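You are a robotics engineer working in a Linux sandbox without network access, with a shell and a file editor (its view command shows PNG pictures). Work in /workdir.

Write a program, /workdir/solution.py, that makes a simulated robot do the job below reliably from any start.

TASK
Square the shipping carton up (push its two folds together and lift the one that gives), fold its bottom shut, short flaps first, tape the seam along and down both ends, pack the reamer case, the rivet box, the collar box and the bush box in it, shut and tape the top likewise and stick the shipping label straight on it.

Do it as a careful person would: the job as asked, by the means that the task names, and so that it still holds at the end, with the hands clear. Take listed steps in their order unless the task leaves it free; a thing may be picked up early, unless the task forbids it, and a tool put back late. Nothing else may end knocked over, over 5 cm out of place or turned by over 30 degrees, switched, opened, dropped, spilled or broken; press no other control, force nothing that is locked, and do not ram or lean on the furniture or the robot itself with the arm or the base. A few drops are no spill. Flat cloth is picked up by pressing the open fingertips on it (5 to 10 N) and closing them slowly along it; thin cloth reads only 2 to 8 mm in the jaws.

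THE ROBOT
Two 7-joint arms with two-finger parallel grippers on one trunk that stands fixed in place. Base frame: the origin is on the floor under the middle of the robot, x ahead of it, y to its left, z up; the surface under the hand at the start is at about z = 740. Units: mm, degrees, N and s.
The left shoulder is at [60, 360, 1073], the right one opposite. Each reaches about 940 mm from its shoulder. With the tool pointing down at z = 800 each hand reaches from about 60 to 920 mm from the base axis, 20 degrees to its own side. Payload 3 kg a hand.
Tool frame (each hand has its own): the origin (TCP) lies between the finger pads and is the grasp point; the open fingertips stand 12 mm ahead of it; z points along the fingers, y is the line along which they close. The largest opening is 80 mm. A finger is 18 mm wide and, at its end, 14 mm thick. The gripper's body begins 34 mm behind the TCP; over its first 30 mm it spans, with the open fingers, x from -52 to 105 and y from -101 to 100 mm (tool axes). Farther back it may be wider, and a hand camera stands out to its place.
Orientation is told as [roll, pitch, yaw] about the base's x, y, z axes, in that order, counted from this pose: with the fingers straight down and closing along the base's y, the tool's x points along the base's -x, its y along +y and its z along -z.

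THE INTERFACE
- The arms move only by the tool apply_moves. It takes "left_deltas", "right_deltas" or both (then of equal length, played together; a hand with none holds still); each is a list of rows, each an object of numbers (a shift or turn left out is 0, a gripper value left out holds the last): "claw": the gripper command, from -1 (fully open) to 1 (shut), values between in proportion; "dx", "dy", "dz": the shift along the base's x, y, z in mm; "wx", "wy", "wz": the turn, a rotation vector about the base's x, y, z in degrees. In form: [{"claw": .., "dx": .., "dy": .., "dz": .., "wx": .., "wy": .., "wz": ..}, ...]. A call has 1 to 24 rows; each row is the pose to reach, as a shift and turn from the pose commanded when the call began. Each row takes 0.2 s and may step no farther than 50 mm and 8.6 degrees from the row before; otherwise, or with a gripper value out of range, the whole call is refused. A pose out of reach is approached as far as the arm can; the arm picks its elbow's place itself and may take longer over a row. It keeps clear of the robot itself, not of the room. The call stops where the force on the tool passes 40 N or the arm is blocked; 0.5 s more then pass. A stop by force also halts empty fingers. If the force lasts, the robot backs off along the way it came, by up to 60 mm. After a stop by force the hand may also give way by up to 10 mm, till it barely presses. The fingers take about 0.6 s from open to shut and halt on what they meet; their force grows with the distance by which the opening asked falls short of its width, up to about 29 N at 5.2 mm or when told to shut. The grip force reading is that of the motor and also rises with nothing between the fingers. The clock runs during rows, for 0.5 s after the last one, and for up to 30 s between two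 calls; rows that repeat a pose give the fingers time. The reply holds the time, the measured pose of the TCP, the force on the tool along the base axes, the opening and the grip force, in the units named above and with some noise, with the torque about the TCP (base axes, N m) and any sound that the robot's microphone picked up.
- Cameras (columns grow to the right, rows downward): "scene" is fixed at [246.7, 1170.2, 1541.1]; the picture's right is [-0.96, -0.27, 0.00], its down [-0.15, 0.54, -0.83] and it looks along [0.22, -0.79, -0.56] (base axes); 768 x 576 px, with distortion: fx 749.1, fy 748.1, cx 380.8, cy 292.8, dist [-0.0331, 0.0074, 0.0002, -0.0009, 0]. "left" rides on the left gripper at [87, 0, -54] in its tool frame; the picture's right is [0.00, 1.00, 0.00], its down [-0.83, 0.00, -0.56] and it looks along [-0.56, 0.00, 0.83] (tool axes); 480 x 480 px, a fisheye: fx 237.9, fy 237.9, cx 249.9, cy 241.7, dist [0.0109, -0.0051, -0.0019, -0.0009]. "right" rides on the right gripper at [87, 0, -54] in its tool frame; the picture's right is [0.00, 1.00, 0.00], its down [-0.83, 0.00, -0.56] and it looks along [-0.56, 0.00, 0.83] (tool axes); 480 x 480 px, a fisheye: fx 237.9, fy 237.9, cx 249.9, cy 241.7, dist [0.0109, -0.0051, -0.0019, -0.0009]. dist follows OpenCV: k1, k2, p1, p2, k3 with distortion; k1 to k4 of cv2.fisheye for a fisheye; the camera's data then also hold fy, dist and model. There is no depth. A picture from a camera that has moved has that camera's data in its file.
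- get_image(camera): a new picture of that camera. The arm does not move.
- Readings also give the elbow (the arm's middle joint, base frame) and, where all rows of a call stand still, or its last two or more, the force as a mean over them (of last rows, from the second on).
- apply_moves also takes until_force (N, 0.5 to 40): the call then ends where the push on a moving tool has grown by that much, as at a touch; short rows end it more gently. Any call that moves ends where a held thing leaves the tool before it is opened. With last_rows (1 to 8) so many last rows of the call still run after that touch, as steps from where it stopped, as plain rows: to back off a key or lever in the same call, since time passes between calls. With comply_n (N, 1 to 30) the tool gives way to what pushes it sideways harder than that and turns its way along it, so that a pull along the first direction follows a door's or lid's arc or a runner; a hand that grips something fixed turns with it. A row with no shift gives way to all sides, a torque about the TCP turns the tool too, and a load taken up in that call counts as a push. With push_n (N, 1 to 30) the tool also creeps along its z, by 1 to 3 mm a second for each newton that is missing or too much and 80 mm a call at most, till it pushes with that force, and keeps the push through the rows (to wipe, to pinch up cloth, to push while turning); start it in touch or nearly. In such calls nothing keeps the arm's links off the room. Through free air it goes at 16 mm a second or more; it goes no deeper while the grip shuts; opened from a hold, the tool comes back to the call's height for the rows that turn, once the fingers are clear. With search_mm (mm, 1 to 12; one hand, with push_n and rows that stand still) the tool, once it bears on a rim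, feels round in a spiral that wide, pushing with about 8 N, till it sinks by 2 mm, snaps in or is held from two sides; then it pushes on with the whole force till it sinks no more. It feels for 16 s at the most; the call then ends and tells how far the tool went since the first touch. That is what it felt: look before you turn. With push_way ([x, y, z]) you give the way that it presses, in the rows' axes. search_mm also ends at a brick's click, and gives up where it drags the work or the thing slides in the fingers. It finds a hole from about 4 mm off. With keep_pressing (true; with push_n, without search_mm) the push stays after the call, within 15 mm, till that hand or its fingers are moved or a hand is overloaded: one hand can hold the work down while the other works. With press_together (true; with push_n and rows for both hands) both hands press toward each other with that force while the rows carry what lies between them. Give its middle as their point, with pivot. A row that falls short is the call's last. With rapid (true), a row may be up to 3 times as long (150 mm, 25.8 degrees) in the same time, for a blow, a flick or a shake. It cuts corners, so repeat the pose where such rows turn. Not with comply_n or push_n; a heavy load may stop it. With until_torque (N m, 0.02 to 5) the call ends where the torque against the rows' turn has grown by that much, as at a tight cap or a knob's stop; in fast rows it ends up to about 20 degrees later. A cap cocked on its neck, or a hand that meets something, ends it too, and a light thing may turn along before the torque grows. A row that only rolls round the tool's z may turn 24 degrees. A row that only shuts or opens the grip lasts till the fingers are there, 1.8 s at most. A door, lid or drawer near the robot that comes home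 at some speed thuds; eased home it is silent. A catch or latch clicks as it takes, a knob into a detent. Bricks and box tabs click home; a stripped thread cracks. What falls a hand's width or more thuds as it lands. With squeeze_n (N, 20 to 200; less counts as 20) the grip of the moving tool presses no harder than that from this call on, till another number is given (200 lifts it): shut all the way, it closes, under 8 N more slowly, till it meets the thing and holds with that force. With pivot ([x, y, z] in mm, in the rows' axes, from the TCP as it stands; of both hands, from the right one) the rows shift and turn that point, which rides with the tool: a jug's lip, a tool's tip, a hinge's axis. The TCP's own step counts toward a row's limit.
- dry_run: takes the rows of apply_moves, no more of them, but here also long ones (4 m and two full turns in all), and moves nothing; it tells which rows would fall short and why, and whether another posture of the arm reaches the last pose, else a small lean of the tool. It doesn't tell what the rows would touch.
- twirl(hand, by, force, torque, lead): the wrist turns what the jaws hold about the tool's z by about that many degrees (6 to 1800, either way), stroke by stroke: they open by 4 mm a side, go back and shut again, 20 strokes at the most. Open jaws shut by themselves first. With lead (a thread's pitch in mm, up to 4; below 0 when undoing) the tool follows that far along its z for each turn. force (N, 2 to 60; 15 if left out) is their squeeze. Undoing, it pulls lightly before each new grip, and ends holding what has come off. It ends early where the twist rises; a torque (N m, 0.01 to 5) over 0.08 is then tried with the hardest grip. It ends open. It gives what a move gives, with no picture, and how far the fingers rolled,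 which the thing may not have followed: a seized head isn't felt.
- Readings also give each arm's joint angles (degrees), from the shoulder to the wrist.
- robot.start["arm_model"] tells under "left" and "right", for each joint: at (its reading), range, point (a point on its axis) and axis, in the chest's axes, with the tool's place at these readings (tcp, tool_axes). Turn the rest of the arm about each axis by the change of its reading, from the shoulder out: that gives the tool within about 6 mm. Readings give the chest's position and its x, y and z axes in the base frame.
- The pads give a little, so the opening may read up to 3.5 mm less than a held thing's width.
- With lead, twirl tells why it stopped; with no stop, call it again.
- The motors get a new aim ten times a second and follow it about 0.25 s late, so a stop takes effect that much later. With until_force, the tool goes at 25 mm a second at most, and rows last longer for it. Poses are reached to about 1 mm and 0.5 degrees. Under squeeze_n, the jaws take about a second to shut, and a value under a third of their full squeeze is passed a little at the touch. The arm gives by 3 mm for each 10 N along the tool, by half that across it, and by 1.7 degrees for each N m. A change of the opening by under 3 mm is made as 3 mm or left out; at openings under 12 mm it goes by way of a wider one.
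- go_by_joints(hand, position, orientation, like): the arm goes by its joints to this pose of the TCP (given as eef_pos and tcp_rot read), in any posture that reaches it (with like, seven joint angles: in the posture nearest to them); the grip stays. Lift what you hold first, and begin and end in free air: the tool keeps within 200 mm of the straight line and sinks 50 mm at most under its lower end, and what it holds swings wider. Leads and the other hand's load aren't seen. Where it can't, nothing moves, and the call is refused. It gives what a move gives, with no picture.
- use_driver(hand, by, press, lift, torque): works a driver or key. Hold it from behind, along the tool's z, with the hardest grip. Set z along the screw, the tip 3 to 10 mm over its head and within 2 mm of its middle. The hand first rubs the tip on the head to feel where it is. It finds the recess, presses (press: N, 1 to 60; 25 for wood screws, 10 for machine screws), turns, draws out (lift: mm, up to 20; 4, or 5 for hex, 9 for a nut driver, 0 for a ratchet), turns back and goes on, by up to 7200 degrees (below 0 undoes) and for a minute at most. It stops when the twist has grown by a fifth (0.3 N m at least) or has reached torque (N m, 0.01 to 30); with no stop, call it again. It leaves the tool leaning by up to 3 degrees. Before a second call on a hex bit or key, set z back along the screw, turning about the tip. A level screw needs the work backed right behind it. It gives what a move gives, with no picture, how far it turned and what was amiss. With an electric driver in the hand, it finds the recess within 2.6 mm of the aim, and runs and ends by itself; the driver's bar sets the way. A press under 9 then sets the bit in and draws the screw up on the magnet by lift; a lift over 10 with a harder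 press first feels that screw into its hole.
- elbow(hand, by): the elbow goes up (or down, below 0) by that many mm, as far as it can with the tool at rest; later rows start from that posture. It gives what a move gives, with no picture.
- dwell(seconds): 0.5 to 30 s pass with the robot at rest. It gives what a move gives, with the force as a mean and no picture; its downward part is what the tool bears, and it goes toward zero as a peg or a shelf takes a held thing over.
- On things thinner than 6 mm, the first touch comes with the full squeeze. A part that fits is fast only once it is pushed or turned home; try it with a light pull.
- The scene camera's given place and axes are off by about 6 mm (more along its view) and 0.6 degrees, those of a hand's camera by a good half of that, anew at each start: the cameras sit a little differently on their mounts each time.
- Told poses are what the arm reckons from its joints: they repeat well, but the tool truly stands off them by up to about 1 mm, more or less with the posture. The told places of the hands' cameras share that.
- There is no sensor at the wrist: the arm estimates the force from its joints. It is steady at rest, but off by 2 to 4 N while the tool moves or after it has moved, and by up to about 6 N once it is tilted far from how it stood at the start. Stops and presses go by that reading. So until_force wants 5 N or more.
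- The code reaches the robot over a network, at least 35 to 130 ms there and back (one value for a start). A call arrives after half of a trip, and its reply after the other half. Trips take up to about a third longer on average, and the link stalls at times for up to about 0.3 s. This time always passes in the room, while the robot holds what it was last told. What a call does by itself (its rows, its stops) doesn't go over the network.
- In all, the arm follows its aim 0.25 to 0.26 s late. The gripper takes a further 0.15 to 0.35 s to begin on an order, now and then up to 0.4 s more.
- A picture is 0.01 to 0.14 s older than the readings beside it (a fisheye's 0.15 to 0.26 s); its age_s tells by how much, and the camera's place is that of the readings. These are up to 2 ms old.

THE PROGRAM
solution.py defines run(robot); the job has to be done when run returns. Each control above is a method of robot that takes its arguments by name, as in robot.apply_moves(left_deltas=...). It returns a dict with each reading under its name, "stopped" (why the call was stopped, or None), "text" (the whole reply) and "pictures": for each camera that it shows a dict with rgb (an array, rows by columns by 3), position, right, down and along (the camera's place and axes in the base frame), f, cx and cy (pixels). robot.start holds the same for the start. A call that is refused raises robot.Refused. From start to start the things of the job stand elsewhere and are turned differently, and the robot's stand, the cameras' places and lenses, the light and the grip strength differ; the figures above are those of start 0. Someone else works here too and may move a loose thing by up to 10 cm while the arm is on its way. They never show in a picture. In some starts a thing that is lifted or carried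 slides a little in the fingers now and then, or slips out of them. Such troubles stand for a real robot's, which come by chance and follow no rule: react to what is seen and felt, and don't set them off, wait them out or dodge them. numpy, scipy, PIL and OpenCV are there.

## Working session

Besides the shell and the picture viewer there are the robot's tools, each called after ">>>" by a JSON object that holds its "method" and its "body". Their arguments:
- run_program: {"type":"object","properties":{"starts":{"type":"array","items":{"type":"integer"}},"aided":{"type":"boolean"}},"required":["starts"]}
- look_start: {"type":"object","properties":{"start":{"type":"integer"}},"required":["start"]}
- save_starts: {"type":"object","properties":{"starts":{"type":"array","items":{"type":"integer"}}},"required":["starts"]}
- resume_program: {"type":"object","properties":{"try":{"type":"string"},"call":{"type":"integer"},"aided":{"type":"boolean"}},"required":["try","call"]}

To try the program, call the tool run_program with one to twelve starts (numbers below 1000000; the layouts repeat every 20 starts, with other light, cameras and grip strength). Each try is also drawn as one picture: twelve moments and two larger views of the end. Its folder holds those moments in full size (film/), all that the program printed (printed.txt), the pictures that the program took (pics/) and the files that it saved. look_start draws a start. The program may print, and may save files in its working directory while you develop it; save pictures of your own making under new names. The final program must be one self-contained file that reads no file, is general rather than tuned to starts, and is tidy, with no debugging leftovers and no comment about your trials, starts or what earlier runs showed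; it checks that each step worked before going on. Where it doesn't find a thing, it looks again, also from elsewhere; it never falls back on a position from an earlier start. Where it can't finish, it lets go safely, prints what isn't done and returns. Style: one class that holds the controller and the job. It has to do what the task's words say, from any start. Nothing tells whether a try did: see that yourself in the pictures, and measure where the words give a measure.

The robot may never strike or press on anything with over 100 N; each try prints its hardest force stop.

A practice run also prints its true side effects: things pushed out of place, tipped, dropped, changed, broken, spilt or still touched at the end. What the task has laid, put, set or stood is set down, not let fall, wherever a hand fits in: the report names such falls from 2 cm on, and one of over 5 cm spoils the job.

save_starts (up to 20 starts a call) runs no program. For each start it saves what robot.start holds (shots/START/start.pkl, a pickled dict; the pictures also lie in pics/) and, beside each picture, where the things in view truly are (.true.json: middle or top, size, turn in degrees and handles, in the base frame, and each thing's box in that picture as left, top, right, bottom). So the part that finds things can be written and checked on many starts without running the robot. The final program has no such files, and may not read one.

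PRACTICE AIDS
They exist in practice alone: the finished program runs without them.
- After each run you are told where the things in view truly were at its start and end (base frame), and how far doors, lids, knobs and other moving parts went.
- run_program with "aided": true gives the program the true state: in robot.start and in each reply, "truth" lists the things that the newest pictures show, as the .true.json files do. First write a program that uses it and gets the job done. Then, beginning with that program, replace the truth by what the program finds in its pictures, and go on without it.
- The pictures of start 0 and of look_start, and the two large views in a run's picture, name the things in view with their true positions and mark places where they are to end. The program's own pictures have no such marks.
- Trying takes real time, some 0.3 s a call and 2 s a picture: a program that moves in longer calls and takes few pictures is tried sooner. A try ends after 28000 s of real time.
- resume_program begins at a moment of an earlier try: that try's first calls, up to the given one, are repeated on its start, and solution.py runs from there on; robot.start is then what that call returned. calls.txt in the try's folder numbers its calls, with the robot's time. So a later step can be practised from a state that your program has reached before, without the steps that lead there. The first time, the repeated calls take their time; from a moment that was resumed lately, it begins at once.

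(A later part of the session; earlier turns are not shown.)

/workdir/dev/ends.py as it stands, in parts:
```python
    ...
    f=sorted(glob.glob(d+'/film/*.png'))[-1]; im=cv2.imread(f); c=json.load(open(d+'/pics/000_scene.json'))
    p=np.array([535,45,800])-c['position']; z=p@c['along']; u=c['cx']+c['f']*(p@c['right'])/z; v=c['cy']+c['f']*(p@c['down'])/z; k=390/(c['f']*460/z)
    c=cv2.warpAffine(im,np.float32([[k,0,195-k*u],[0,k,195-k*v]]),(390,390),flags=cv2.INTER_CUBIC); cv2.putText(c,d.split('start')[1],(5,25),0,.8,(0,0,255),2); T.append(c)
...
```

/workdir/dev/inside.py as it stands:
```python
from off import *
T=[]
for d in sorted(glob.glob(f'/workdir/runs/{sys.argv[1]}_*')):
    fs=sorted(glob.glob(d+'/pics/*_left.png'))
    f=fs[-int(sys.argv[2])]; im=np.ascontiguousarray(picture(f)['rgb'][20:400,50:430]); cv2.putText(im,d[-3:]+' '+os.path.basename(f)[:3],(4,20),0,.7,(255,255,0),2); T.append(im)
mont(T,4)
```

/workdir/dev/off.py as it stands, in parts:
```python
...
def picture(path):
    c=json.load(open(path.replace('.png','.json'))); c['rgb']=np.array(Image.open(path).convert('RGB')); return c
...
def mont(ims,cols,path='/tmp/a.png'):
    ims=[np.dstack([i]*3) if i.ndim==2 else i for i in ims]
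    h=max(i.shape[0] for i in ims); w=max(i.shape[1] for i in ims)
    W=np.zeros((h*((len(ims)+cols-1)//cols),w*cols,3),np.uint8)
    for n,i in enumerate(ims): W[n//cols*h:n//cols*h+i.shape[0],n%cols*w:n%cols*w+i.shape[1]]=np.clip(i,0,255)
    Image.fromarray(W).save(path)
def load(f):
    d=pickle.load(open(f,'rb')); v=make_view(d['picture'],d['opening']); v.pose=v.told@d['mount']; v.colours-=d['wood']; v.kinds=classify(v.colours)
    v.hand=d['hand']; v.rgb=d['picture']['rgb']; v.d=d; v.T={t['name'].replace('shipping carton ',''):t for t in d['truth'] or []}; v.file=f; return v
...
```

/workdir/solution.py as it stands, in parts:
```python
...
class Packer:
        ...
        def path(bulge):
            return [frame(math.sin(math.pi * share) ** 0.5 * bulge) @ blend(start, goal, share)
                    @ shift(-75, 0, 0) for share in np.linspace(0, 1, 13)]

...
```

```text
truly, at the start (base frame, mm): shipping carton middle [402.0, 20.0, 742.0], turned -90.0 degrees; reamer case middle [606.0, 31.0, 752.0], turned -27.0 degrees; shipping carton inside top [357.0, 20.0, 818.0], turned -90.0 degrees; rivet box middle [355.0, 185.0, 758.0], turned -12.0 degrees; collar box middle [431.0, 399.0, 758.0], turned -66.0 degrees; bush box middle [553.0, 153.0, 757.0], turned 5.0 degrees; shipping label middle [627.0, -335.0, 815.0], turned -90.0 degrees; leaflet middle [781.0, 15.0, 873.0], turned -90.0 degrees; shipping carton back top flap middle [491.0, -130.0, 751.0], turned to 0.0 degrees (shut 90.0, open 0.0); label feeder middle [653.0, -335.0, 777.0], turned -90.0 degrees; shipping carton front top flap middle [491.0, 20.0, 742.0], turned to 0.0 degrees (shut 90.0, open 0.0); shipping carton back wall middle [402.0, -130.0, 751.0], turned to 178.0 degrees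 (shut 90.0, open 0.0); shipping carton left top flap middle [487.0, 50.0, 748.0], turned to 0.0 degrees (shut 90.0, open 0.0); shipping carton left wall middle [402.0, 50.0, 748.0], turned to 2.0 degrees (shut 90.0, open 0.0); red tray middle [547.0, 650.0, 757.0], turned -90.0 degrees; shipping carton back bottom flap middle [313.0, -130.0, 751.0], turned to 0.0 degrees (shut 90.0, open 0.0)
truly, at the end (base frame, mm): shipping carton middle [526.0, 119.0, 792.0], turned -2.0 degrees; shipping label middle [530.0, 81.0, 845.0], turned -91.0 degrees; red tape gun middle [409.0, -425.0, 769.0], turned 1.0 degrees; label feeder middle [653.0, -335.0, 777.0], turned -90.0 degrees; shipping carton front top flap middle [524.0, 81.0, 843.0], turned to 90.0 degrees (shut 90.0, open 0.0); shipping carton back top flap middle [528.0, 4.0, 843.0], turned to 89.7 degrees (shut 90.0, open 0.0); shipping carton back wall middle [527.0, -35.0, 792.0], turned to 92.5 degrees (shut 90.0, open 0.0); shipping carton left top flap middle [458.0, 46.0, 839.0], turned to 89.7 degrees (shut 90.0, open 0.0); red tray middle [547.0, 650.0, 757.0], turned -90.0 degrees; shipping carton right top flap middle [595.0, 39.0, 839.0], turned to 89.7 degrees (shut 90.0, open 0.0); shipping carton left wall middle [419.0, 46.0, 792.0], turned to 87.5 degrees (shut 90.0, open 0.0); green tray middle [342.0, 653.0, 757.0], turned -90.0 degrees
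truly, parts that move: shipping carton back top flap turns from 90 (shut) to 0 (open) degrees: 0 at the start, -89.4 to 90.2 on the way, 89.7 at the end; shipping carton front top flap turns from 90 (shut) to 0 (open) degrees: 0 at the start, -88.7 to 90.1 on the way, 90 at the end; shipping carton back wall turns from 90 (shut) to 0 (open) degrees: 178 at the start, 45.2 to 178 on the way, 92.5 at the end; shipping carton left top flap turns from 90 (shut) to 0 (open) degrees: 0 at the start, 0 to 100.9 on the way, 89.7 at the end; shipping carton left wall turns from 90 (shut) to 0 (open) degrees: 2 at the start, 2 to 134.8 on the way, 87.5 at the end; shipping carton back bottom flap turns from 90 (shut) to 0 (open) degrees: 0 at the start, -90.7 to 90.3 on the way, 90 at the end; shipping carton left bottom flap turns from 90 (shut) to 0 (open) degrees: 0 at the start, 0 to 103 on the way, 89.7 at the end; shipping carton right wall turns from 90 (shut) to 0 (open) degrees: 2 at the start, 2 to 134.8 on the way, 87.5 at the end
Trouble: stopped in row 7 (left hand): the held thing left the tool
Trouble: stopped in row 3 (left hand): the held thing left the tool
Trouble: stopped in row 3 (left hand): the held thing left the tool
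Trouble: stopped in row 3 (left hand): the held thing left the tool
Trouble: stopped in row 11 (left hand): the held thing left the tool
The carton is packed, taped and labelled.

start 356: the program ran to its end; ended at 891 s after 417 calls; force stops 0; side effects: none; picture: runs/107_start356/film.png
truly, at the start (base frame, mm): shipping carton middle [502.0, -30.0, 742.0], turned -90.0 degrees; reamer case middle [722.0, -3.0, 752.0], turned -104.0 degrees; shipping carton inside top [457.0, -30.0, 818.0], turned -90.0 degrees; rivet box middle [564.0, 312.0, 758.0], turned -18.0 degrees; collar box middle [654.0, 226.0, 758.0], turned -5.0 degrees; bush box middle [416.0, 327.0, 757.0], turned -97.0 degrees; shipping label middle [727.0, -385.0, 815.0], turned -90.0 degrees; shipping carton back wall middle [502.0, -180.0, 751.0], turned to 178.0 degrees (shut 90.0, open 0.0); shipping carton back top flap middle [591.0, -180.0, 751.0], turned to 0.0 degrees (shut 90.0, open 0.0); shipping carton right wall middle [502.0, -210.0, 744.0], turned to 2.0 degrees (shut 90.0, open 0.0); shipping carton right top flap middle [587.0, -210.0, 744.0], turned to -0.0 degrees (shut 90.0, open 0.0); shipping carton back bottom flap middle [413.0, -180.0, 751.0], turned to 0.0 degrees (shut 90.0, open 0.0); shipping carton right bottom flap middle [417.0, -210.0, 744.0], turned to -0.0 degrees (shut 90.0, open 0.0); shipping carton front top flap middle [591.0, -30.0, 742.0], turned to 0.0 degrees (shut 90.0, open 0.0); shipping carton left wall middle [502.0, 0.0, 748.0], turned to 2.0 degrees (shut 90.0, open 0.0); shipping carton left top flap middle [587.0, 0.0, 748.0], turned to 0.0 degrees (shut 90.0, open 0.0)
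truly, at the end (base frame, mm): shipping carton middle [562.0, 80.0, 792.0], turned -2.0 degrees; shipping label middle [564.0, 41.0, 845.0], turned -92.0 degrees; red tape gun middle [507.0, -472.0, 769.0], turned 0.0 degrees; shipping carton front top flap middle [561.0, 42.0, 843.0], turned to 90.0 degrees (shut 90.0, open 0.0); shipping carton back top flap middle [564.0, -35.0, 843.0], turned to 89.7 degrees (shut 90.0, open 0.0); shipping carton back wall middle [563.0, -73.0, 792.0], turned to 92.4 degrees (shut 90.0, open 0.0); label feeder middle [753.0, -385.0, 777.0], turned -90.0 degrees; shipping carton left top flap middle [494.0, 7.0, 839.0], turned to 89.7 degrees (shut 90.0, open 0.0); green tray middle [442.0, 603.0, 757.0], turned -90.0 degrees; shipping carton left wall middle [456.0, 7.0, 792.0], turned to 87.6 degrees (shut 90.0, open 0.0); shipping carton right top flap middle [631.0, 0.0, 839.0], turned to 89.7 degrees (shut 90.0, open 0.0); red tray middle [647.0, 600.0, 757.0], turned -90.0 degrees
truly, parts that move: shipping carton back wall turns from 90 (shut) to 0 (open) degrees: 178 at the start, 45.3 to 178 on the way, 92.4 at the end; shipping carton back top flap turns from 90 (shut) to 0 (open) degrees: 0 at the start, -89.8 to 90.1 on the way, 89.7 at the end; shipping carton right wall turns from 90 (shut) to 0 (open) degrees: 2 at the start, 2 to 134.7 on the way, 87.6 at the end; shipping carton right top flap turns from 90 (shut) to 0 (open) degrees: -0 at the start, -1.3 to 99 on the way, 89.7 at the end; shipping carton back bottom flap turns from 90 (shut) to 0 (open) degrees: 0 at the start, -90.8 to 90.3 on the way, 90 at the end; shipping carton right bottom flap turns from 90 (shut) to 0 (open) degrees: -0 at the start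, -0 to 102.3 on the way, 89.7 at the end; shipping carton front top flap turns from 90 (shut) to 0 (open) degrees: 0 at the start, -89.3 to 90.1 on the way, 90 at the end; shipping carton left wall turns from 90 (shut) to 0 (open) degrees: 2 at the start, 2 to 134.7 on the way, 87.6 at the end
Trouble: stopped in row 8 (left hand): the held thing left the tool
The carton is packed, taped and labelled.

start 357: the program ran to its end; ended at 985 s after 468 calls; force stops 0; side effects: none; picture: runs/107_start357/film.png
truly, at the start (base frame, mm): shipping carton middle [488.0, -132.0, 742.0], turned -110.0 degrees; reamer case middle [564.0, 84.0, 752.0], turned -72.0 degrees; shipping carton inside top [446.0, -117.0, 818.0], turned -110.0 degrees; rivet box middle [341.0, 49.0, 758.0], turned 167.0 degrees; collar box middle [389.0, 264.0, 758.0], turned -48.0 degrees; bush box middle [541.0, 223.0, 757.0], turned 17.0 degrees; shipping label middle [672.0, -452.0, 815.0], turned -80.0 degrees; shipping carton back top flap middle [522.0, -303.0, 751.0], turned to 0.0 degrees (shut 90.0, open 0.0); shipping carton right top flap middle [508.0, -330.0, 744.0], turned to -0.0 degrees (shut 90.0, open 0.0); shipping carton front top flap middle [572.0, -162.0, 742.0], turned to 0.0 degrees (shut 90.0, open 0.0); label feeder middle [698.0, -448.0, 777.0], turned -80.0 degrees; shipping carton back wall middle [438.0, -273.0, 751.0], turned to 178.0 degrees (shut 90.0, open 0.0); shipping carton left top flap middle [579.0, -132.0, 748.0], turned to 0.0 degrees (shut 90.0, open 0.0); shipping carton right wall middle [428.0, -302.0, 744.0], turned to 2.0 degrees (shut 90.0, open 0.0); leaflet middle [739.0, -42.0, 873.0], turned -92.0 degrees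; shipping carton left wall middle [499.0, -103.0, 748.0], turned to 2.0 degrees (shut 90.0, open 0.0)
truly, at the end (base frame, mm): shipping carton middle [476.0, 151.0, 792.0], turned -1.0 degrees; shipping label middle [478.0, 113.0, 845.0], turned -90.0 degrees; red tray middle [547.0, 550.0, 757.0], turned -90.0 degrees; shipping carton front top flap middle [476.0, 113.0, 843.0], turned to 90.2 degrees (shut 90.0, open 0.0); green tray middle [342.0, 553.0, 757.0], turned -90.0 degrees; red tape gun middle [390.0, -499.0, 769.0], turned 8.0 degrees; shipping carton back top flap middle [481.0, 36.0, 843.0], turned to 89.9 degrees (shut 90.0, open 0.0); shipping carton back wall middle [480.0, -3.0, 792.0], turned to 92.4 degrees (shut 90.0, open 0.0); label feeder middle [697.0, -448.0, 777.0], turned -80.0 degrees; shipping carton left top flap middle [410.0, 77.0, 839.0], turned to 89.9 degrees (shut 90.0, open 0.0); shipping carton right top flap middle [547.0, 72.0, 839.0], turned to 89.9 degrees (shut 90.0, open 0.0); shipping carton left wall middle [372.0, 75.0, 792.0], turned to 87.6 degrees (shut 90.0, open 0.0); shipping carton right wall middle [585.0, 73.0, 792.0], turned to 87.6 degrees (shut 90.0, open 0.0)
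truly, parts that move: shipping carton back top flap turns from 90 (shut) to 0 (open) degrees: 0 at the start, -87.7 to 90.3 on the way, 89.9 at the end; shipping carton right top flap turns from 90 (shut) to 0 (open) degrees: -0 at the start, -0.1 to 95 on the way, 89.9 at the end; shipping carton front top flap turns from 90 (shut) to 0 (open) degrees: 0 at the start, -89.4 to 90.3 on the way, 90.2 at the end; shipping carton back wall turns from 90 (shut) to 0 (open) degrees: 178 at the start, 45 to 178 on the way, 92.4 at the end; shipping carton left top flap turns from 90 (shut) to 0 (open) degrees: 0 at the start, -0.2 to 101.5 on the way, 89.9 at the end; shipping carton right wall turns from 90 (shut) to 0 (open) degrees: 2 at the start, 2 to 135 on the way, 87.6 at the end; shipping carton left wall turns from 90 (shut) to 0 (open) degrees: 2 at the start, 2 to 135 on the way, 87.6 at the end; shipping carton back bottom flap turns from 90 (shut) to 0 (open) degrees: 0 at the start, -88.9 to 90.3 on the way, 90 at the end
Trouble: stopped in row 7 (right hand): the held thing left the tool
Trouble: stopped in row 19 (left hand): the held thing left the tool
The carton is packed, taped and labelled.

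start 358: the program ran to its end; ended at 891 s after 404 calls; force stops 0; side effects: none; picture: runs/107_start358/film.png
truly, at the start (base frame, mm): shipping carton middle [414.0, -50.0, 742.0], turned -104.0 degrees; reamer case middle [625.0, -40.0, 752.0], turned -93.0 degrees; shipping carton inside top [371.0, -39.0, 818.0], turned -104.0 degrees; rivet box middle [544.0, 151.0, 758.0], turned -99.0 degrees; collar box middle [365.0, 202.0, 758.0], turned 81.0 degrees; bush box middle [469.0, 248.0, 757.0], turned -94.0 degrees; shipping label middle [646.0, -398.0, 815.0], turned -59.0 degrees; label feeder middle [669.0, -385.0, 777.0], turned -59.0 degrees; shipping carton back top flap middle [464.0, -217.0, 751.0], turned to 0.0 degrees (shut 90.0, open 0.0); leaflet middle [791.0, -69.0, 873.0], turned -89.0 degrees; shipping carton front top flap middle [500.0, -71.0, 742.0], turned to 0.0 degrees (shut 90.0, open 0.0); shipping carton back wall middle [378.0, -195.0, 751.0], turned to 178.0 degrees (shut 90.0, open 0.0); shipping carton left top flap middle [504.0, -41.0, 748.0], turned to 0.0 degrees (shut 90.0, open 0.0); red tape gun middle [391.0, -455.0, 769.0], turned -4.0 degrees; shipping carton left wall middle [421.0, -20.0, 748.0], turned to 2.0 degrees (shut 90.0, open 0.0); shipping carton back bottom flap middle [292.0, -174.0, 751.0], turned to 0.0 degrees (shut 90.0, open 0.0)
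truly, at the end (base frame, mm): shipping carton middle [529.0, 112.0, 792.0], turned 0.0 degrees; shipping label middle [530.0, 72.0, 845.0], turned -89.0 degrees; red tape gun middle [390.0, -455.0, 769.0], turned -3.0 degrees; label feeder middle [669.0, -385.0, 777.0], turned -59.0 degrees; shipping carton front top flap middle [529.0, 73.0, 843.0], turned to 90.0 degrees (shut 90.0, open 0.0); shipping carton back top flap middle [533.0, -4.0, 843.0], turned to 89.7 degrees (shut 90.0, open 0.0); shipping carton back wall middle [533.0, -42.0, 792.0], turned to 91.1 degrees (shut 90.0, open 0.0); red tray middle [547.0, 600.0, 757.0], turned -90.0 degrees; shipping carton left top flap middle [462.0, 35.0, 839.0], turned to 89.7 degrees (shut 90.0, open 0.0); shipping carton right top flap middle [600.0, 35.0, 839.0], turned to 89.7 degrees (shut 90.0, open 0.0); shipping carton left wall middle [424.0, 34.0, 792.0], turned to 88.9 degrees (shut 90.0, open 0.0); shipping carton front bottom flap middle [529.0, 73.0, 742.0], turned to 90.0 degrees (shut 90.0, open 0.0)
truly, parts that move: shipping carton back top flap turns from 90 (shut) to 0 (open) degrees: 0 at the start, -89.6 to 90.1 on the way, 89.7 at the end; shipping carton front top flap turns from 90 (shut) to 0 (open) degrees: 0 at the start, -89.3 to 90.1 on the way, 90 at the end; shipping carton back wall turns from 90 (shut) to 0 (open) degrees: 178 at the start, 45 to 178 on the way, 91.1 at the end; shipping carton left top flap turns from 90 (shut) to 0 (open) degrees: 0 at the start, 0 to 102.5 on the way, 89.7 at the end; shipping carton left wall turns from 90 (shut) to 0 (open) degrees: 2 at the start, 2 to 135 on the way, 88.9 at the end; shipping carton back bottom flap turns from 90 (shut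) to 0 (open) degrees: 0 at the start, -89.9 to 90.3 on the way, 90 at the end; shipping carton left bottom flap turns from 90 (shut) to 0 (open) degrees: 0 at the start, 0 to 102.6 on the way, 89.7 at the end; shipping carton front bottom flap turns from 90 (shut) to 0 (open) degrees: 0 at the start, -90.7 to 90.3 on the way, 90 at the end
Trouble: the fingers did not close on the reamer case
The carton is packed, taped and labelled.

start 359: the program ran to its end; ended at 787 s after 359 calls; force stops 0; side effects: none; picture: runs/107_start359/film.png
truly, at the start (base frame, mm): shipping carton middle [424.0, 18.0, 742.0], turned -74.0 degrees; reamer case middle [582.0, 239.0, 752.0], turned -124.0 degrees; shipping carton inside top [381.0, 6.0, 818.0], turned -74.0 degrees; rivet box middle [332.0, 197.0, 758.0], turned -38.0 degrees; collar box middle [526.0, 371.0, 758.0], turned -50.0 degrees; bush box middle [339.0, 395.0, 757.0], turned 139.0 degrees; shipping label middle [698.0, -368.0, 815.0], turned -98.0 degrees; shipping carton back top flap middle [550.0, -102.0, 751.0], turned to 0.0 degrees (shut 90.0, open 0.0); shipping carton back wall middle [464.0, -126.0, 751.0], turned to 178.0 degrees (shut 90.0, open 0.0); leaflet middle [800.0, 27.0, 873.0], turned -98.0 degrees; shipping carton front top flap middle [509.0, 42.0, 742.0], turned to 0.0 degrees (shut 90.0, open 0.0); shipping carton left top flap middle [498.0, 70.0, 748.0], turned to 0.0 degrees (shut 90.0, open 0.0); shipping carton back bottom flap middle [379.0, -150.0, 751.0], turned to 0.0 degrees (shut 90.0, open 0.0); label feeder middle [724.0, -372.0, 777.0], turned -98.0 degrees; shipping carton left wall middle [416.0, 47.0, 748.0], turned to 2.0 degrees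 (shut 90.0, open 0.0); red tape gun middle [442.0, -398.0, 769.0], turned -5.0 degrees
truly, at the end (base frame, mm): shipping carton middle [517.0, 123.0, 792.0], turned -1.0 degrees; shipping label middle [521.0, 85.0, 845.0], turned -91.0 degrees; red tape gun middle [440.0, -396.0, 769.0], turned -4.0 degrees; shipping carton front top flap middle [517.0, 85.0, 843.0], turned to 90.0 degrees (shut 90.0, open 0.0); shipping carton back top flap middle [521.0, 7.0, 843.0], turned to 89.8 degrees (shut 90.0, open 0.0); shipping carton back wall middle [521.0, -31.0, 792.0], turned to 92.3 degrees (shut 90.0, open 0.0); label feeder middle [724.0, -372.0, 777.0], turned -98.0 degrees; shipping carton left top flap middle [450.0, 49.0, 839.0], turned to 89.7 degrees (shut 90.0, open 0.0); shipping carton right top flap middle [588.0, 44.0, 839.0], turned to 89.7 degrees (shut 90.0, open 0.0); green tray middle [392.0, 653.0, 757.0], turned -90.0 degrees; red tray middle [597.0, 650.0, 757.0], turned -90.0 degrees; shipping carton left wall middle [412.0, 48.0, 792.0], turned to 87.7 degrees (shut 90.0, open 0.0)
truly, parts that move: shipping carton back top flap turns from 90 (shut) to 0 (open) degrees: 0 at the start, -88 to 90.2 on the way, 89.8 at the end; shipping carton back wall turns from 90 (shut) to 0 (open) degrees: 178 at the start, 45.4 to 178 on the way, 92.3 at the end; shipping carton front top flap turns from 90 (shut) to 0 (open) degrees: 0 at the start, -88.4 to 90.2 on the way, 90 at the end; shipping carton left top flap turns from 90 (shut) to 0 (open) degrees: 0 at the start, 0 to 100.3 on the way, 89.7 at the end; shipping carton back bottom flap turns from 90 (shut) to 0 (open) degrees: 0 at the start, -89.2 to 90.3 on the way, 90 at the end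; shipping carton left wall turns from 90 (shut) to 0 (open) degrees: 2 at the start, 2 to 134.6 on the way, 87.7 at the end; shipping carton left bottom flap turns from 90 (shut) to 0 (open) degrees: 0 at the start, 0 to 101.1 on the way, 89.7 at the end; shipping carton right wall turns from 90 (shut) to 0 (open) degrees: 2 at the start, 2 to 134.6 on the way, 87.7 at the end
The carton is packed, taped and labelled.
```

```bash
cd /workdir; diff solution.py final_106.py && echo same; python3 dev/lastpic.py 107; cp /tmp/a.png /tmp/e107.png; cd dev; python3 inside.py 107 5; cp /tmp/a.png /tmp/i107.png; cat > inside3.py <<'E'
from off import *
T=[]
for d in sorted(glob.glob('/workdir/runs/107_*')):
    fs=sorted(glob.glob(d+'/pics/*_left.png')); C=[json.load(open(f.replace('.png','.json'))) for f in fs]
    ref=C[-5]['position']; over=[f for f,c in zip(fs,C) if 975<c['position'][2]<1040 and np.hypot(c['position'][0]-ref[0]-85,c['position'][1]-ref[1])<135 and int(os.path.basename(f)[:3])>200 and f<=fs[-5] and abs(c['right'][0])>.8]
    f=over[-1]; im=np.ascontiguousarray(picture(f)['rgb'][20:400,50:430]); cv2.putText(im,d[-3:]+' '+os.path.basename(f)[:3],(4,20),0,.7,(255,255,0),2); T.append(im)
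mont(T,4,'/tmp/j107.png')
E
python3 inside3.py; cat ../runs/10[67]_*/printed.txt | sed -E 's/row [0-9]+/row N/' | sort | uniq -c; cat ends.py | head -30
```

```text
same
     21 The carton is packed, taped and labelled.
     11 Trouble: stopped in row N (left hand): the held thing left the tool
      2 Trouble: stopped in row N (right hand): the held thing left the tool
      1 Trouble: the fingers did not close on the collar box
      1 Trouble: the fingers did not close on the reamer case
      2 Trouble: the fingers missed the bush box
      1 Trouble: the fingers missed the reamer case
      3 Trouble: the tape gun has slid in the fingers
import sys,glob,cv2,json,numpy as np
T=[]
for d in sorted(glob.glob(f'/workdir/runs/{sys.argv[1]}_*')):
    f=sorted(glob.glob(d+'/film/*.png'))[-1]; im=cv2.imread(f); c=json.load(open(d+'/pics/000_scene.json'))
    p=np.array([535,45,800])-c['position']; z=p@c['along']; u=c['cx']+c['f']*(p@c['right'])/z; v=c['cy']+c['f']*(p@c['down'])/z; k=390/(c['f']*460/z)
    c=cv2.warpAffine(im,np.float32([[k,0,195-k*u],[0,k,195-k*v]]),(390,390),flags=cv2.INTER_CUBIC); cv2.putText(c,d.split('start')[1],(5,25),0,.8,(0,0,255),2); T.append(c)
while len(T)%4: T.append(T[0]*0)
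cv2.imwrite('/tmp/a.png',np.vstack([np.hstack(T[i:i+4]) for i in range(0,len(T),4)]))Traceback (most recent call last):
  File "/workdir/dev/inside3.py", line 6, in <module>
    f=over[-1]; im=np.ascontiguousarray(picture(f)['rgb'][20:400,50:430]); cv2.putText(im,d[-3:]+' '+os.path.basename(f)[:3],(4,20),0,.7,(255,255,0),2); T.append(im)
      ~~~~^^^^
IndexError: list index out of range
```

View /tmp/e107.png

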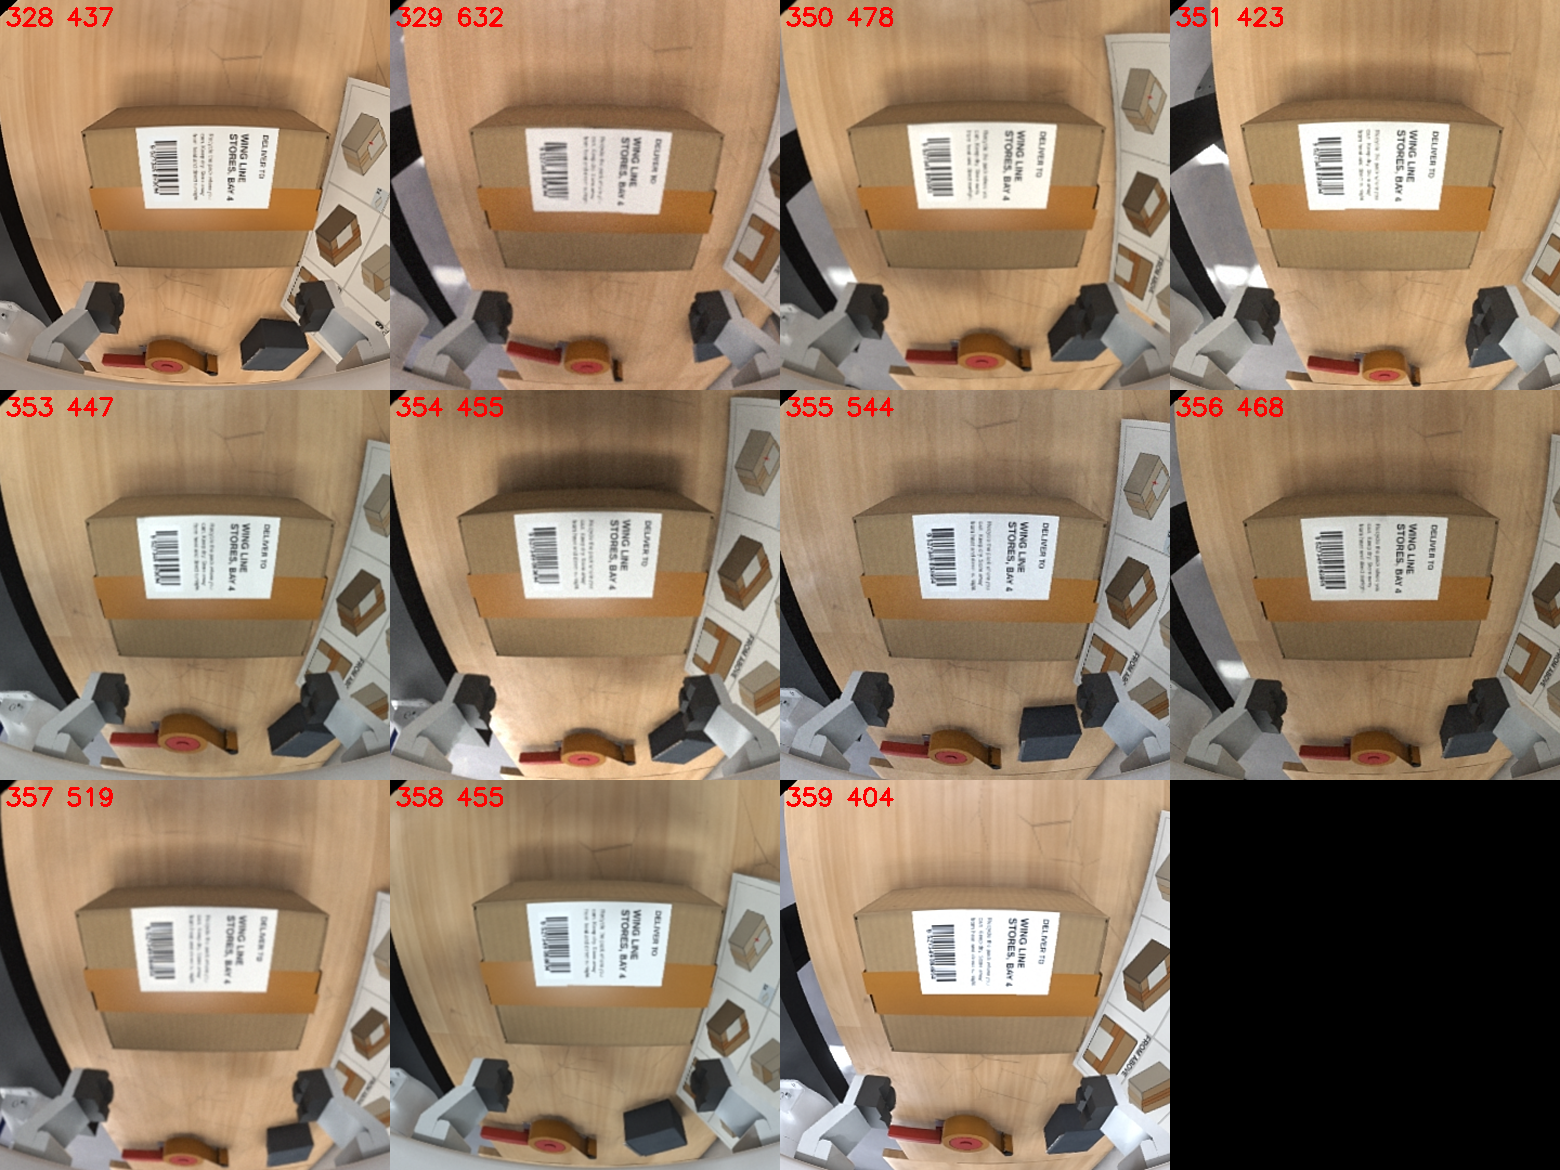

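View /tmp/i107.png

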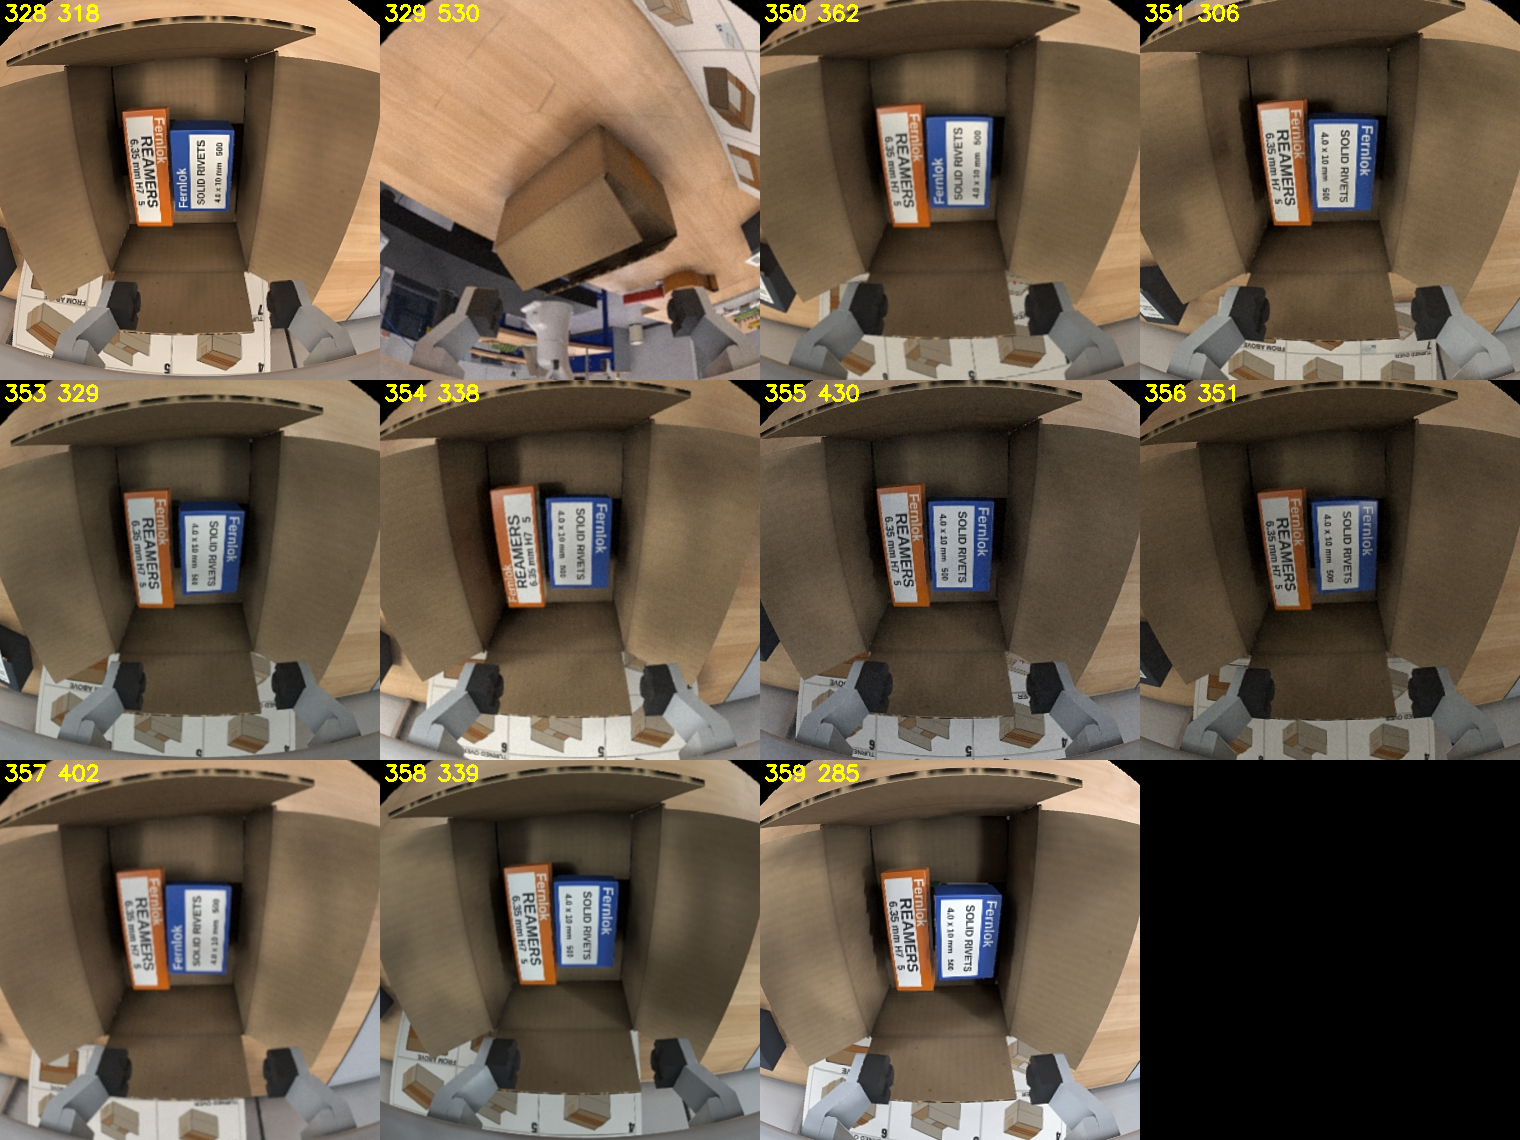

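View /tmp/j107.png

```text
The path /tmp/j107.png does not exist. Please provide a valid path.
```

```bash
cd /workdir/dev; cat > inside3.py <<'E'
from off import *
T=[]
def crop(d,f):
    im=np.ascontiguousarray(picture(f)['rgb'][20:400,50:430]); cv2.putText(im,d[-3:]+' '+os.path.basename(f)[:3],(4,20),0,.7,(255,255,0),2); return im
for d in sorted(glob.glob('/workdir/runs/107_*')):
    fs=sorted(glob.glob(d+'/pics/*_left.png')); C=[json.load(open(f.replace('.png','.json'))) for f in fs]
    ref=C[-1]['position']; over=[(f,c) for f,c in zip(fs[:-1],C) if 975<c['position'][2]<1040 and np.hypot(c['position'][0]-ref[0],c['position'][1]-ref[1])<170 and int(os.path.basename(f)[:3])>200]
    low=[f for f,c in over if abs(c['right'][0])>.9]; up=[f for f,c in over if abs(c['right'][1])>.9]
    print(d[-3:],[os.path.basename(f)[:3] for f in low],[os.path.basename(f)[:3] for f in up])
    if low: T.append(crop(d,low[-1]))
    if d[-3:]=='329' and up: T.append(crop(d,up[-1]))
mont(T,4,'/tmp/j107.png')
E
python3 inside3.py; for r in 329 357; do ls ../runs/107_start$r/pics | grep png | tr '\n' ' '; echo; done
```

```text
328 ['287'] ['318']
329 ['285', '379', '431', '477', '533'] ['319']
350 ['263'] ['344', '362']
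351 ['275'] ['306']
353 ['297'] ['329']
354 ['308'] ['338']
355 ['385'] ['412', '430']
356 ['308'] ['351']
357 ['371'] ['402']
358 ['285'] ['339']
359 ['250'] ['285']
000_left.png 000_right.png 000_scene.png 002_left.png 003_right.png 006_left.png 007_right.png 009_left.png 010_right.png 014_left.png 015_right.png 019_left.png 030_left.png 035_left.png 046_left.png 049_left.png 050_right.png 058_left.png 059_right.png 081_left.png 082_right.png 097_left.png 098_right.png 110_left.png 111_right.png 120_left.png 121_right.png 140_left.png 141_right.png 147_right.png 151_right.png 153_right.png 162_right.png 187_right.png 195_left.png 196_right.png 198_right.png 200_right.png 212_right.png 224_left.png 225_right.png 238_left.png 239_right.png 248_left.png 249_right.png 254_left.png 264_left.png 268_left.png 269_right.png 274_left.png 285_left.png 287_left.png 288_right.png 293_left.png 304_left.png 308_left.png 319_left.png 321_left.png 322_right.png 340_left.png 341_right.png 347_right.png 351_right.png 353_right.png 357_right.png 373_left.png 374_right.png 376_left.png 377_right.png 379_left.png 380_right.png 383_right.png 385_left.png 386_right.png 390_right.png 394_right.png 396_right.png 404_right.png 408_right.png 425_left.png 426_right.png 428_left.png 429_right.png 431_left.png 432_right.png 435_right.png 447_right.png 449_left.png 450_right.png 454_right.png 458_right.png 471_left.png 472_right.png 474_left.png 475_right.png 477_left.png 478_right.png 481_right.png 483_right.png 495_right.png 497_left.png 498_right.png 501_right.png 505_right.png 507_right.png 511_right.png 527_left.png 528_right.png 530_left.png 531_right.png 533_left.png 534_right.png 537_right.png 539_left.png 540_right.png 543_right.png 547_right.png 550_right.png 558_right.png 581_right.png 588_left.png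 589_right.png 591_right.png 595_right.png 606_right.png 610_right.png 632_left.png 
000_left.png 000_right.png 000_scene.png 002_left.png 003_right.png 006_left.png 007_right.png 009_left.png 010_right.png 015_left.png 016_right.png 020_left.png 031_left.png 035_left.png 046_left.png 051_left.png 062_left.png 066_left.png 078_left.png 081_left.png 082_right.png 091_left.png 092_right.png 113_left.png 114_right.png 127_left.png 128_right.png 140_left.png 141_right.png 149_left.png 150_right.png 170_left.png 171_right.png 176_right.png 181_right.png 183_right.png 192_right.png 227_left.png 228_right.png 230_left.png 231_right.png 234_right.png 236_left.png 237_right.png 239_left.png 240_right.png 242_left.png 243_right.png 247_right.png 262_right.png 274_right.png 287_left.png 288_right.png 301_left.png 302_right.png 309_left.png 310_right.png 315_left.png 332_left.png 333_right.png 337_left.png 339_left.png 340_right.png 343_left.png 354_left.png 360_left.png 371_left.png 376_left.png 387_left.png 392_left.png 402_left.png 405_left.png 406_right.png 424_left.png 425_right.png 430_right.png 434_right.png 436_right.png 445_right.png 468_right.png 475_left.png 476_right.png 478_right.png 482_right.png 493_right.png 497_right.png 519_left.png 
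```

View /tmp/j107.png

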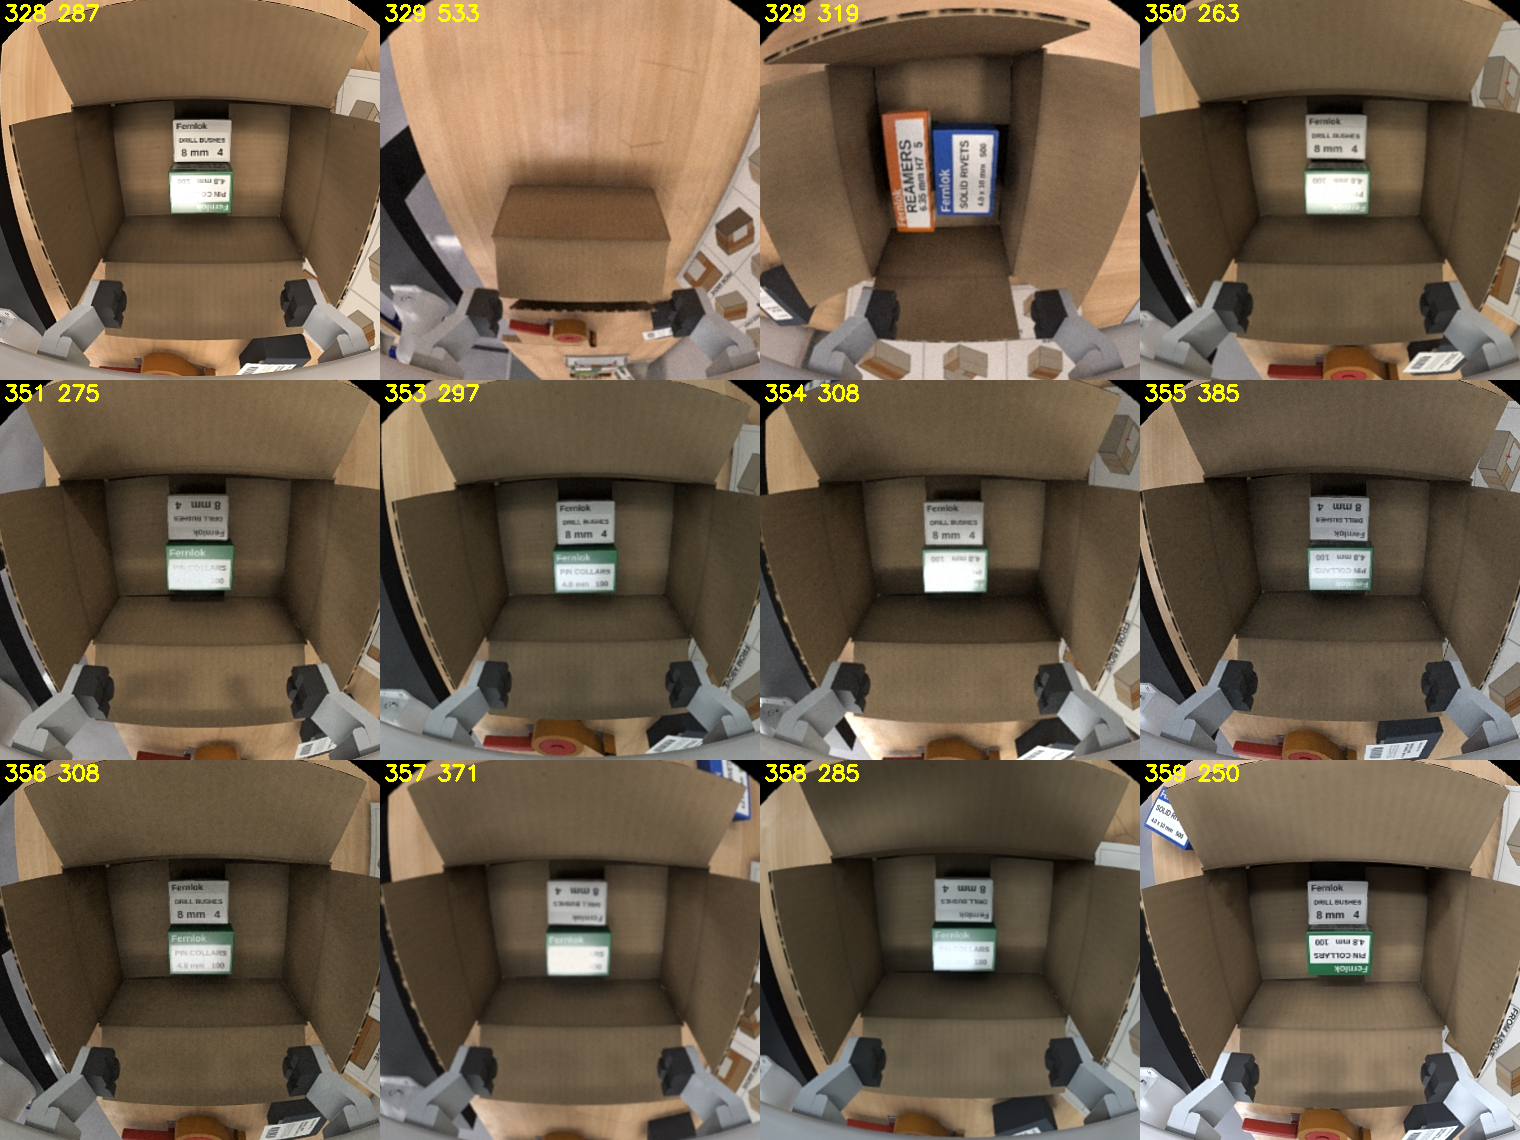

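View /workdir/runs/107_start329/film.png

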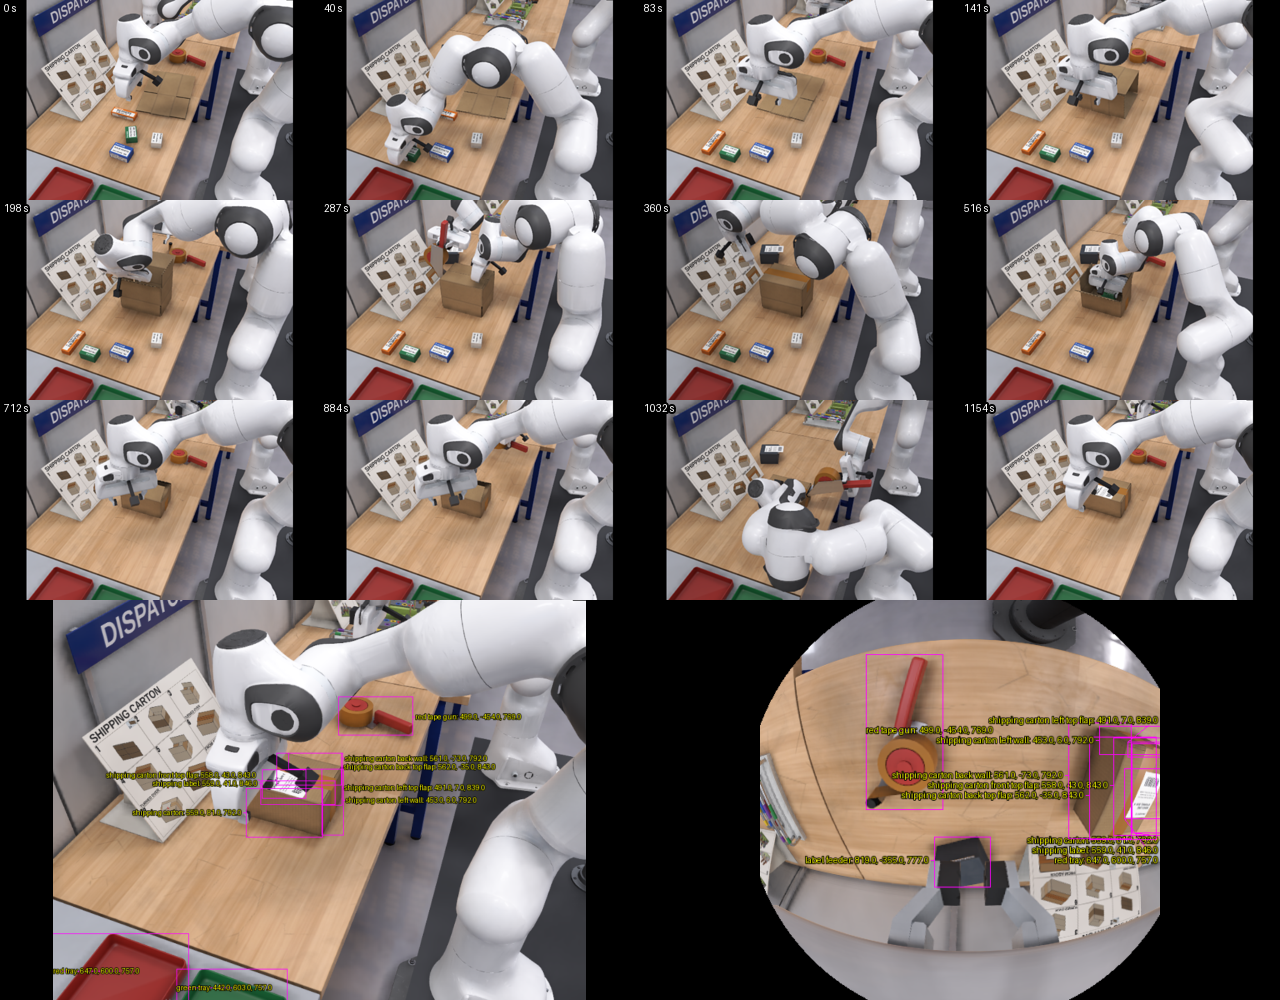

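```bash
cd /workdir/dev; python3 - <<'E'
from off import *
T=[]
for r,f in (('329','285_left'),('329','588_left'),('329','589_right'),('357','236_left'),('357','237_right'),('357','239_left'),('357','240_right'),('357','287_left')):
    im=np.ascontiguousarray(picture(f'/workdir/runs/107_start{r}/pics/{f}.png')['rgb'][20:400,50:430]); cv2.putText(im,r+' '+f,(4,20),0,.7,(255,255,0),2); T.append(im)
mont(T,4)
E
cd ..; python3 -m pyflakes solution.py 2>&1 | head; grep -nE "open\(|pickle|truth|imwrite|\.save|trial run|start [0-9]|TODO|debug" solution.py; grep -c "^class " solution.py; grep -n "print(" solution.py; wc -l solution.py; diff solution.py runs/107_start359/solution.py && echo "identical to the tried file"
```

```text
python3.13: No module named pyflakes
1
893:    def footprint(self, name, pose=None):
905:        return [self.footprint(name) for name in self.boxes if name != but]
964:        solids = [(self.footprint(name), self.sizes[name][2]) for name in self.boxes if name != target]
977:        return clearance(rim(self.footprint(name)), self.swept()) < 8 or self.best_grasp(name, True).room < 4
998:            edge = rim(self.footprint(name, pose), 4)
1006:            if clearance(rim(self.footprint(name, pose)), swept) > 15 and self.best_grasp(name, True, pose).room > 12:
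1128:        step, poses = self.plan_drag("left", name, box[:3, 3], self.footprint(name), others,
1699:                print(f"Not done as asked: the {name} fell into the carton instead of being set down.")
1846:                print(f"Trouble: {trouble}")
1870:                print("Not done: " + "; ".join(task for task, _ in plan[index:]))
1872:        print("The carton is packed, taped and labelled.")
1876 solution.py
identical to the tried file
```

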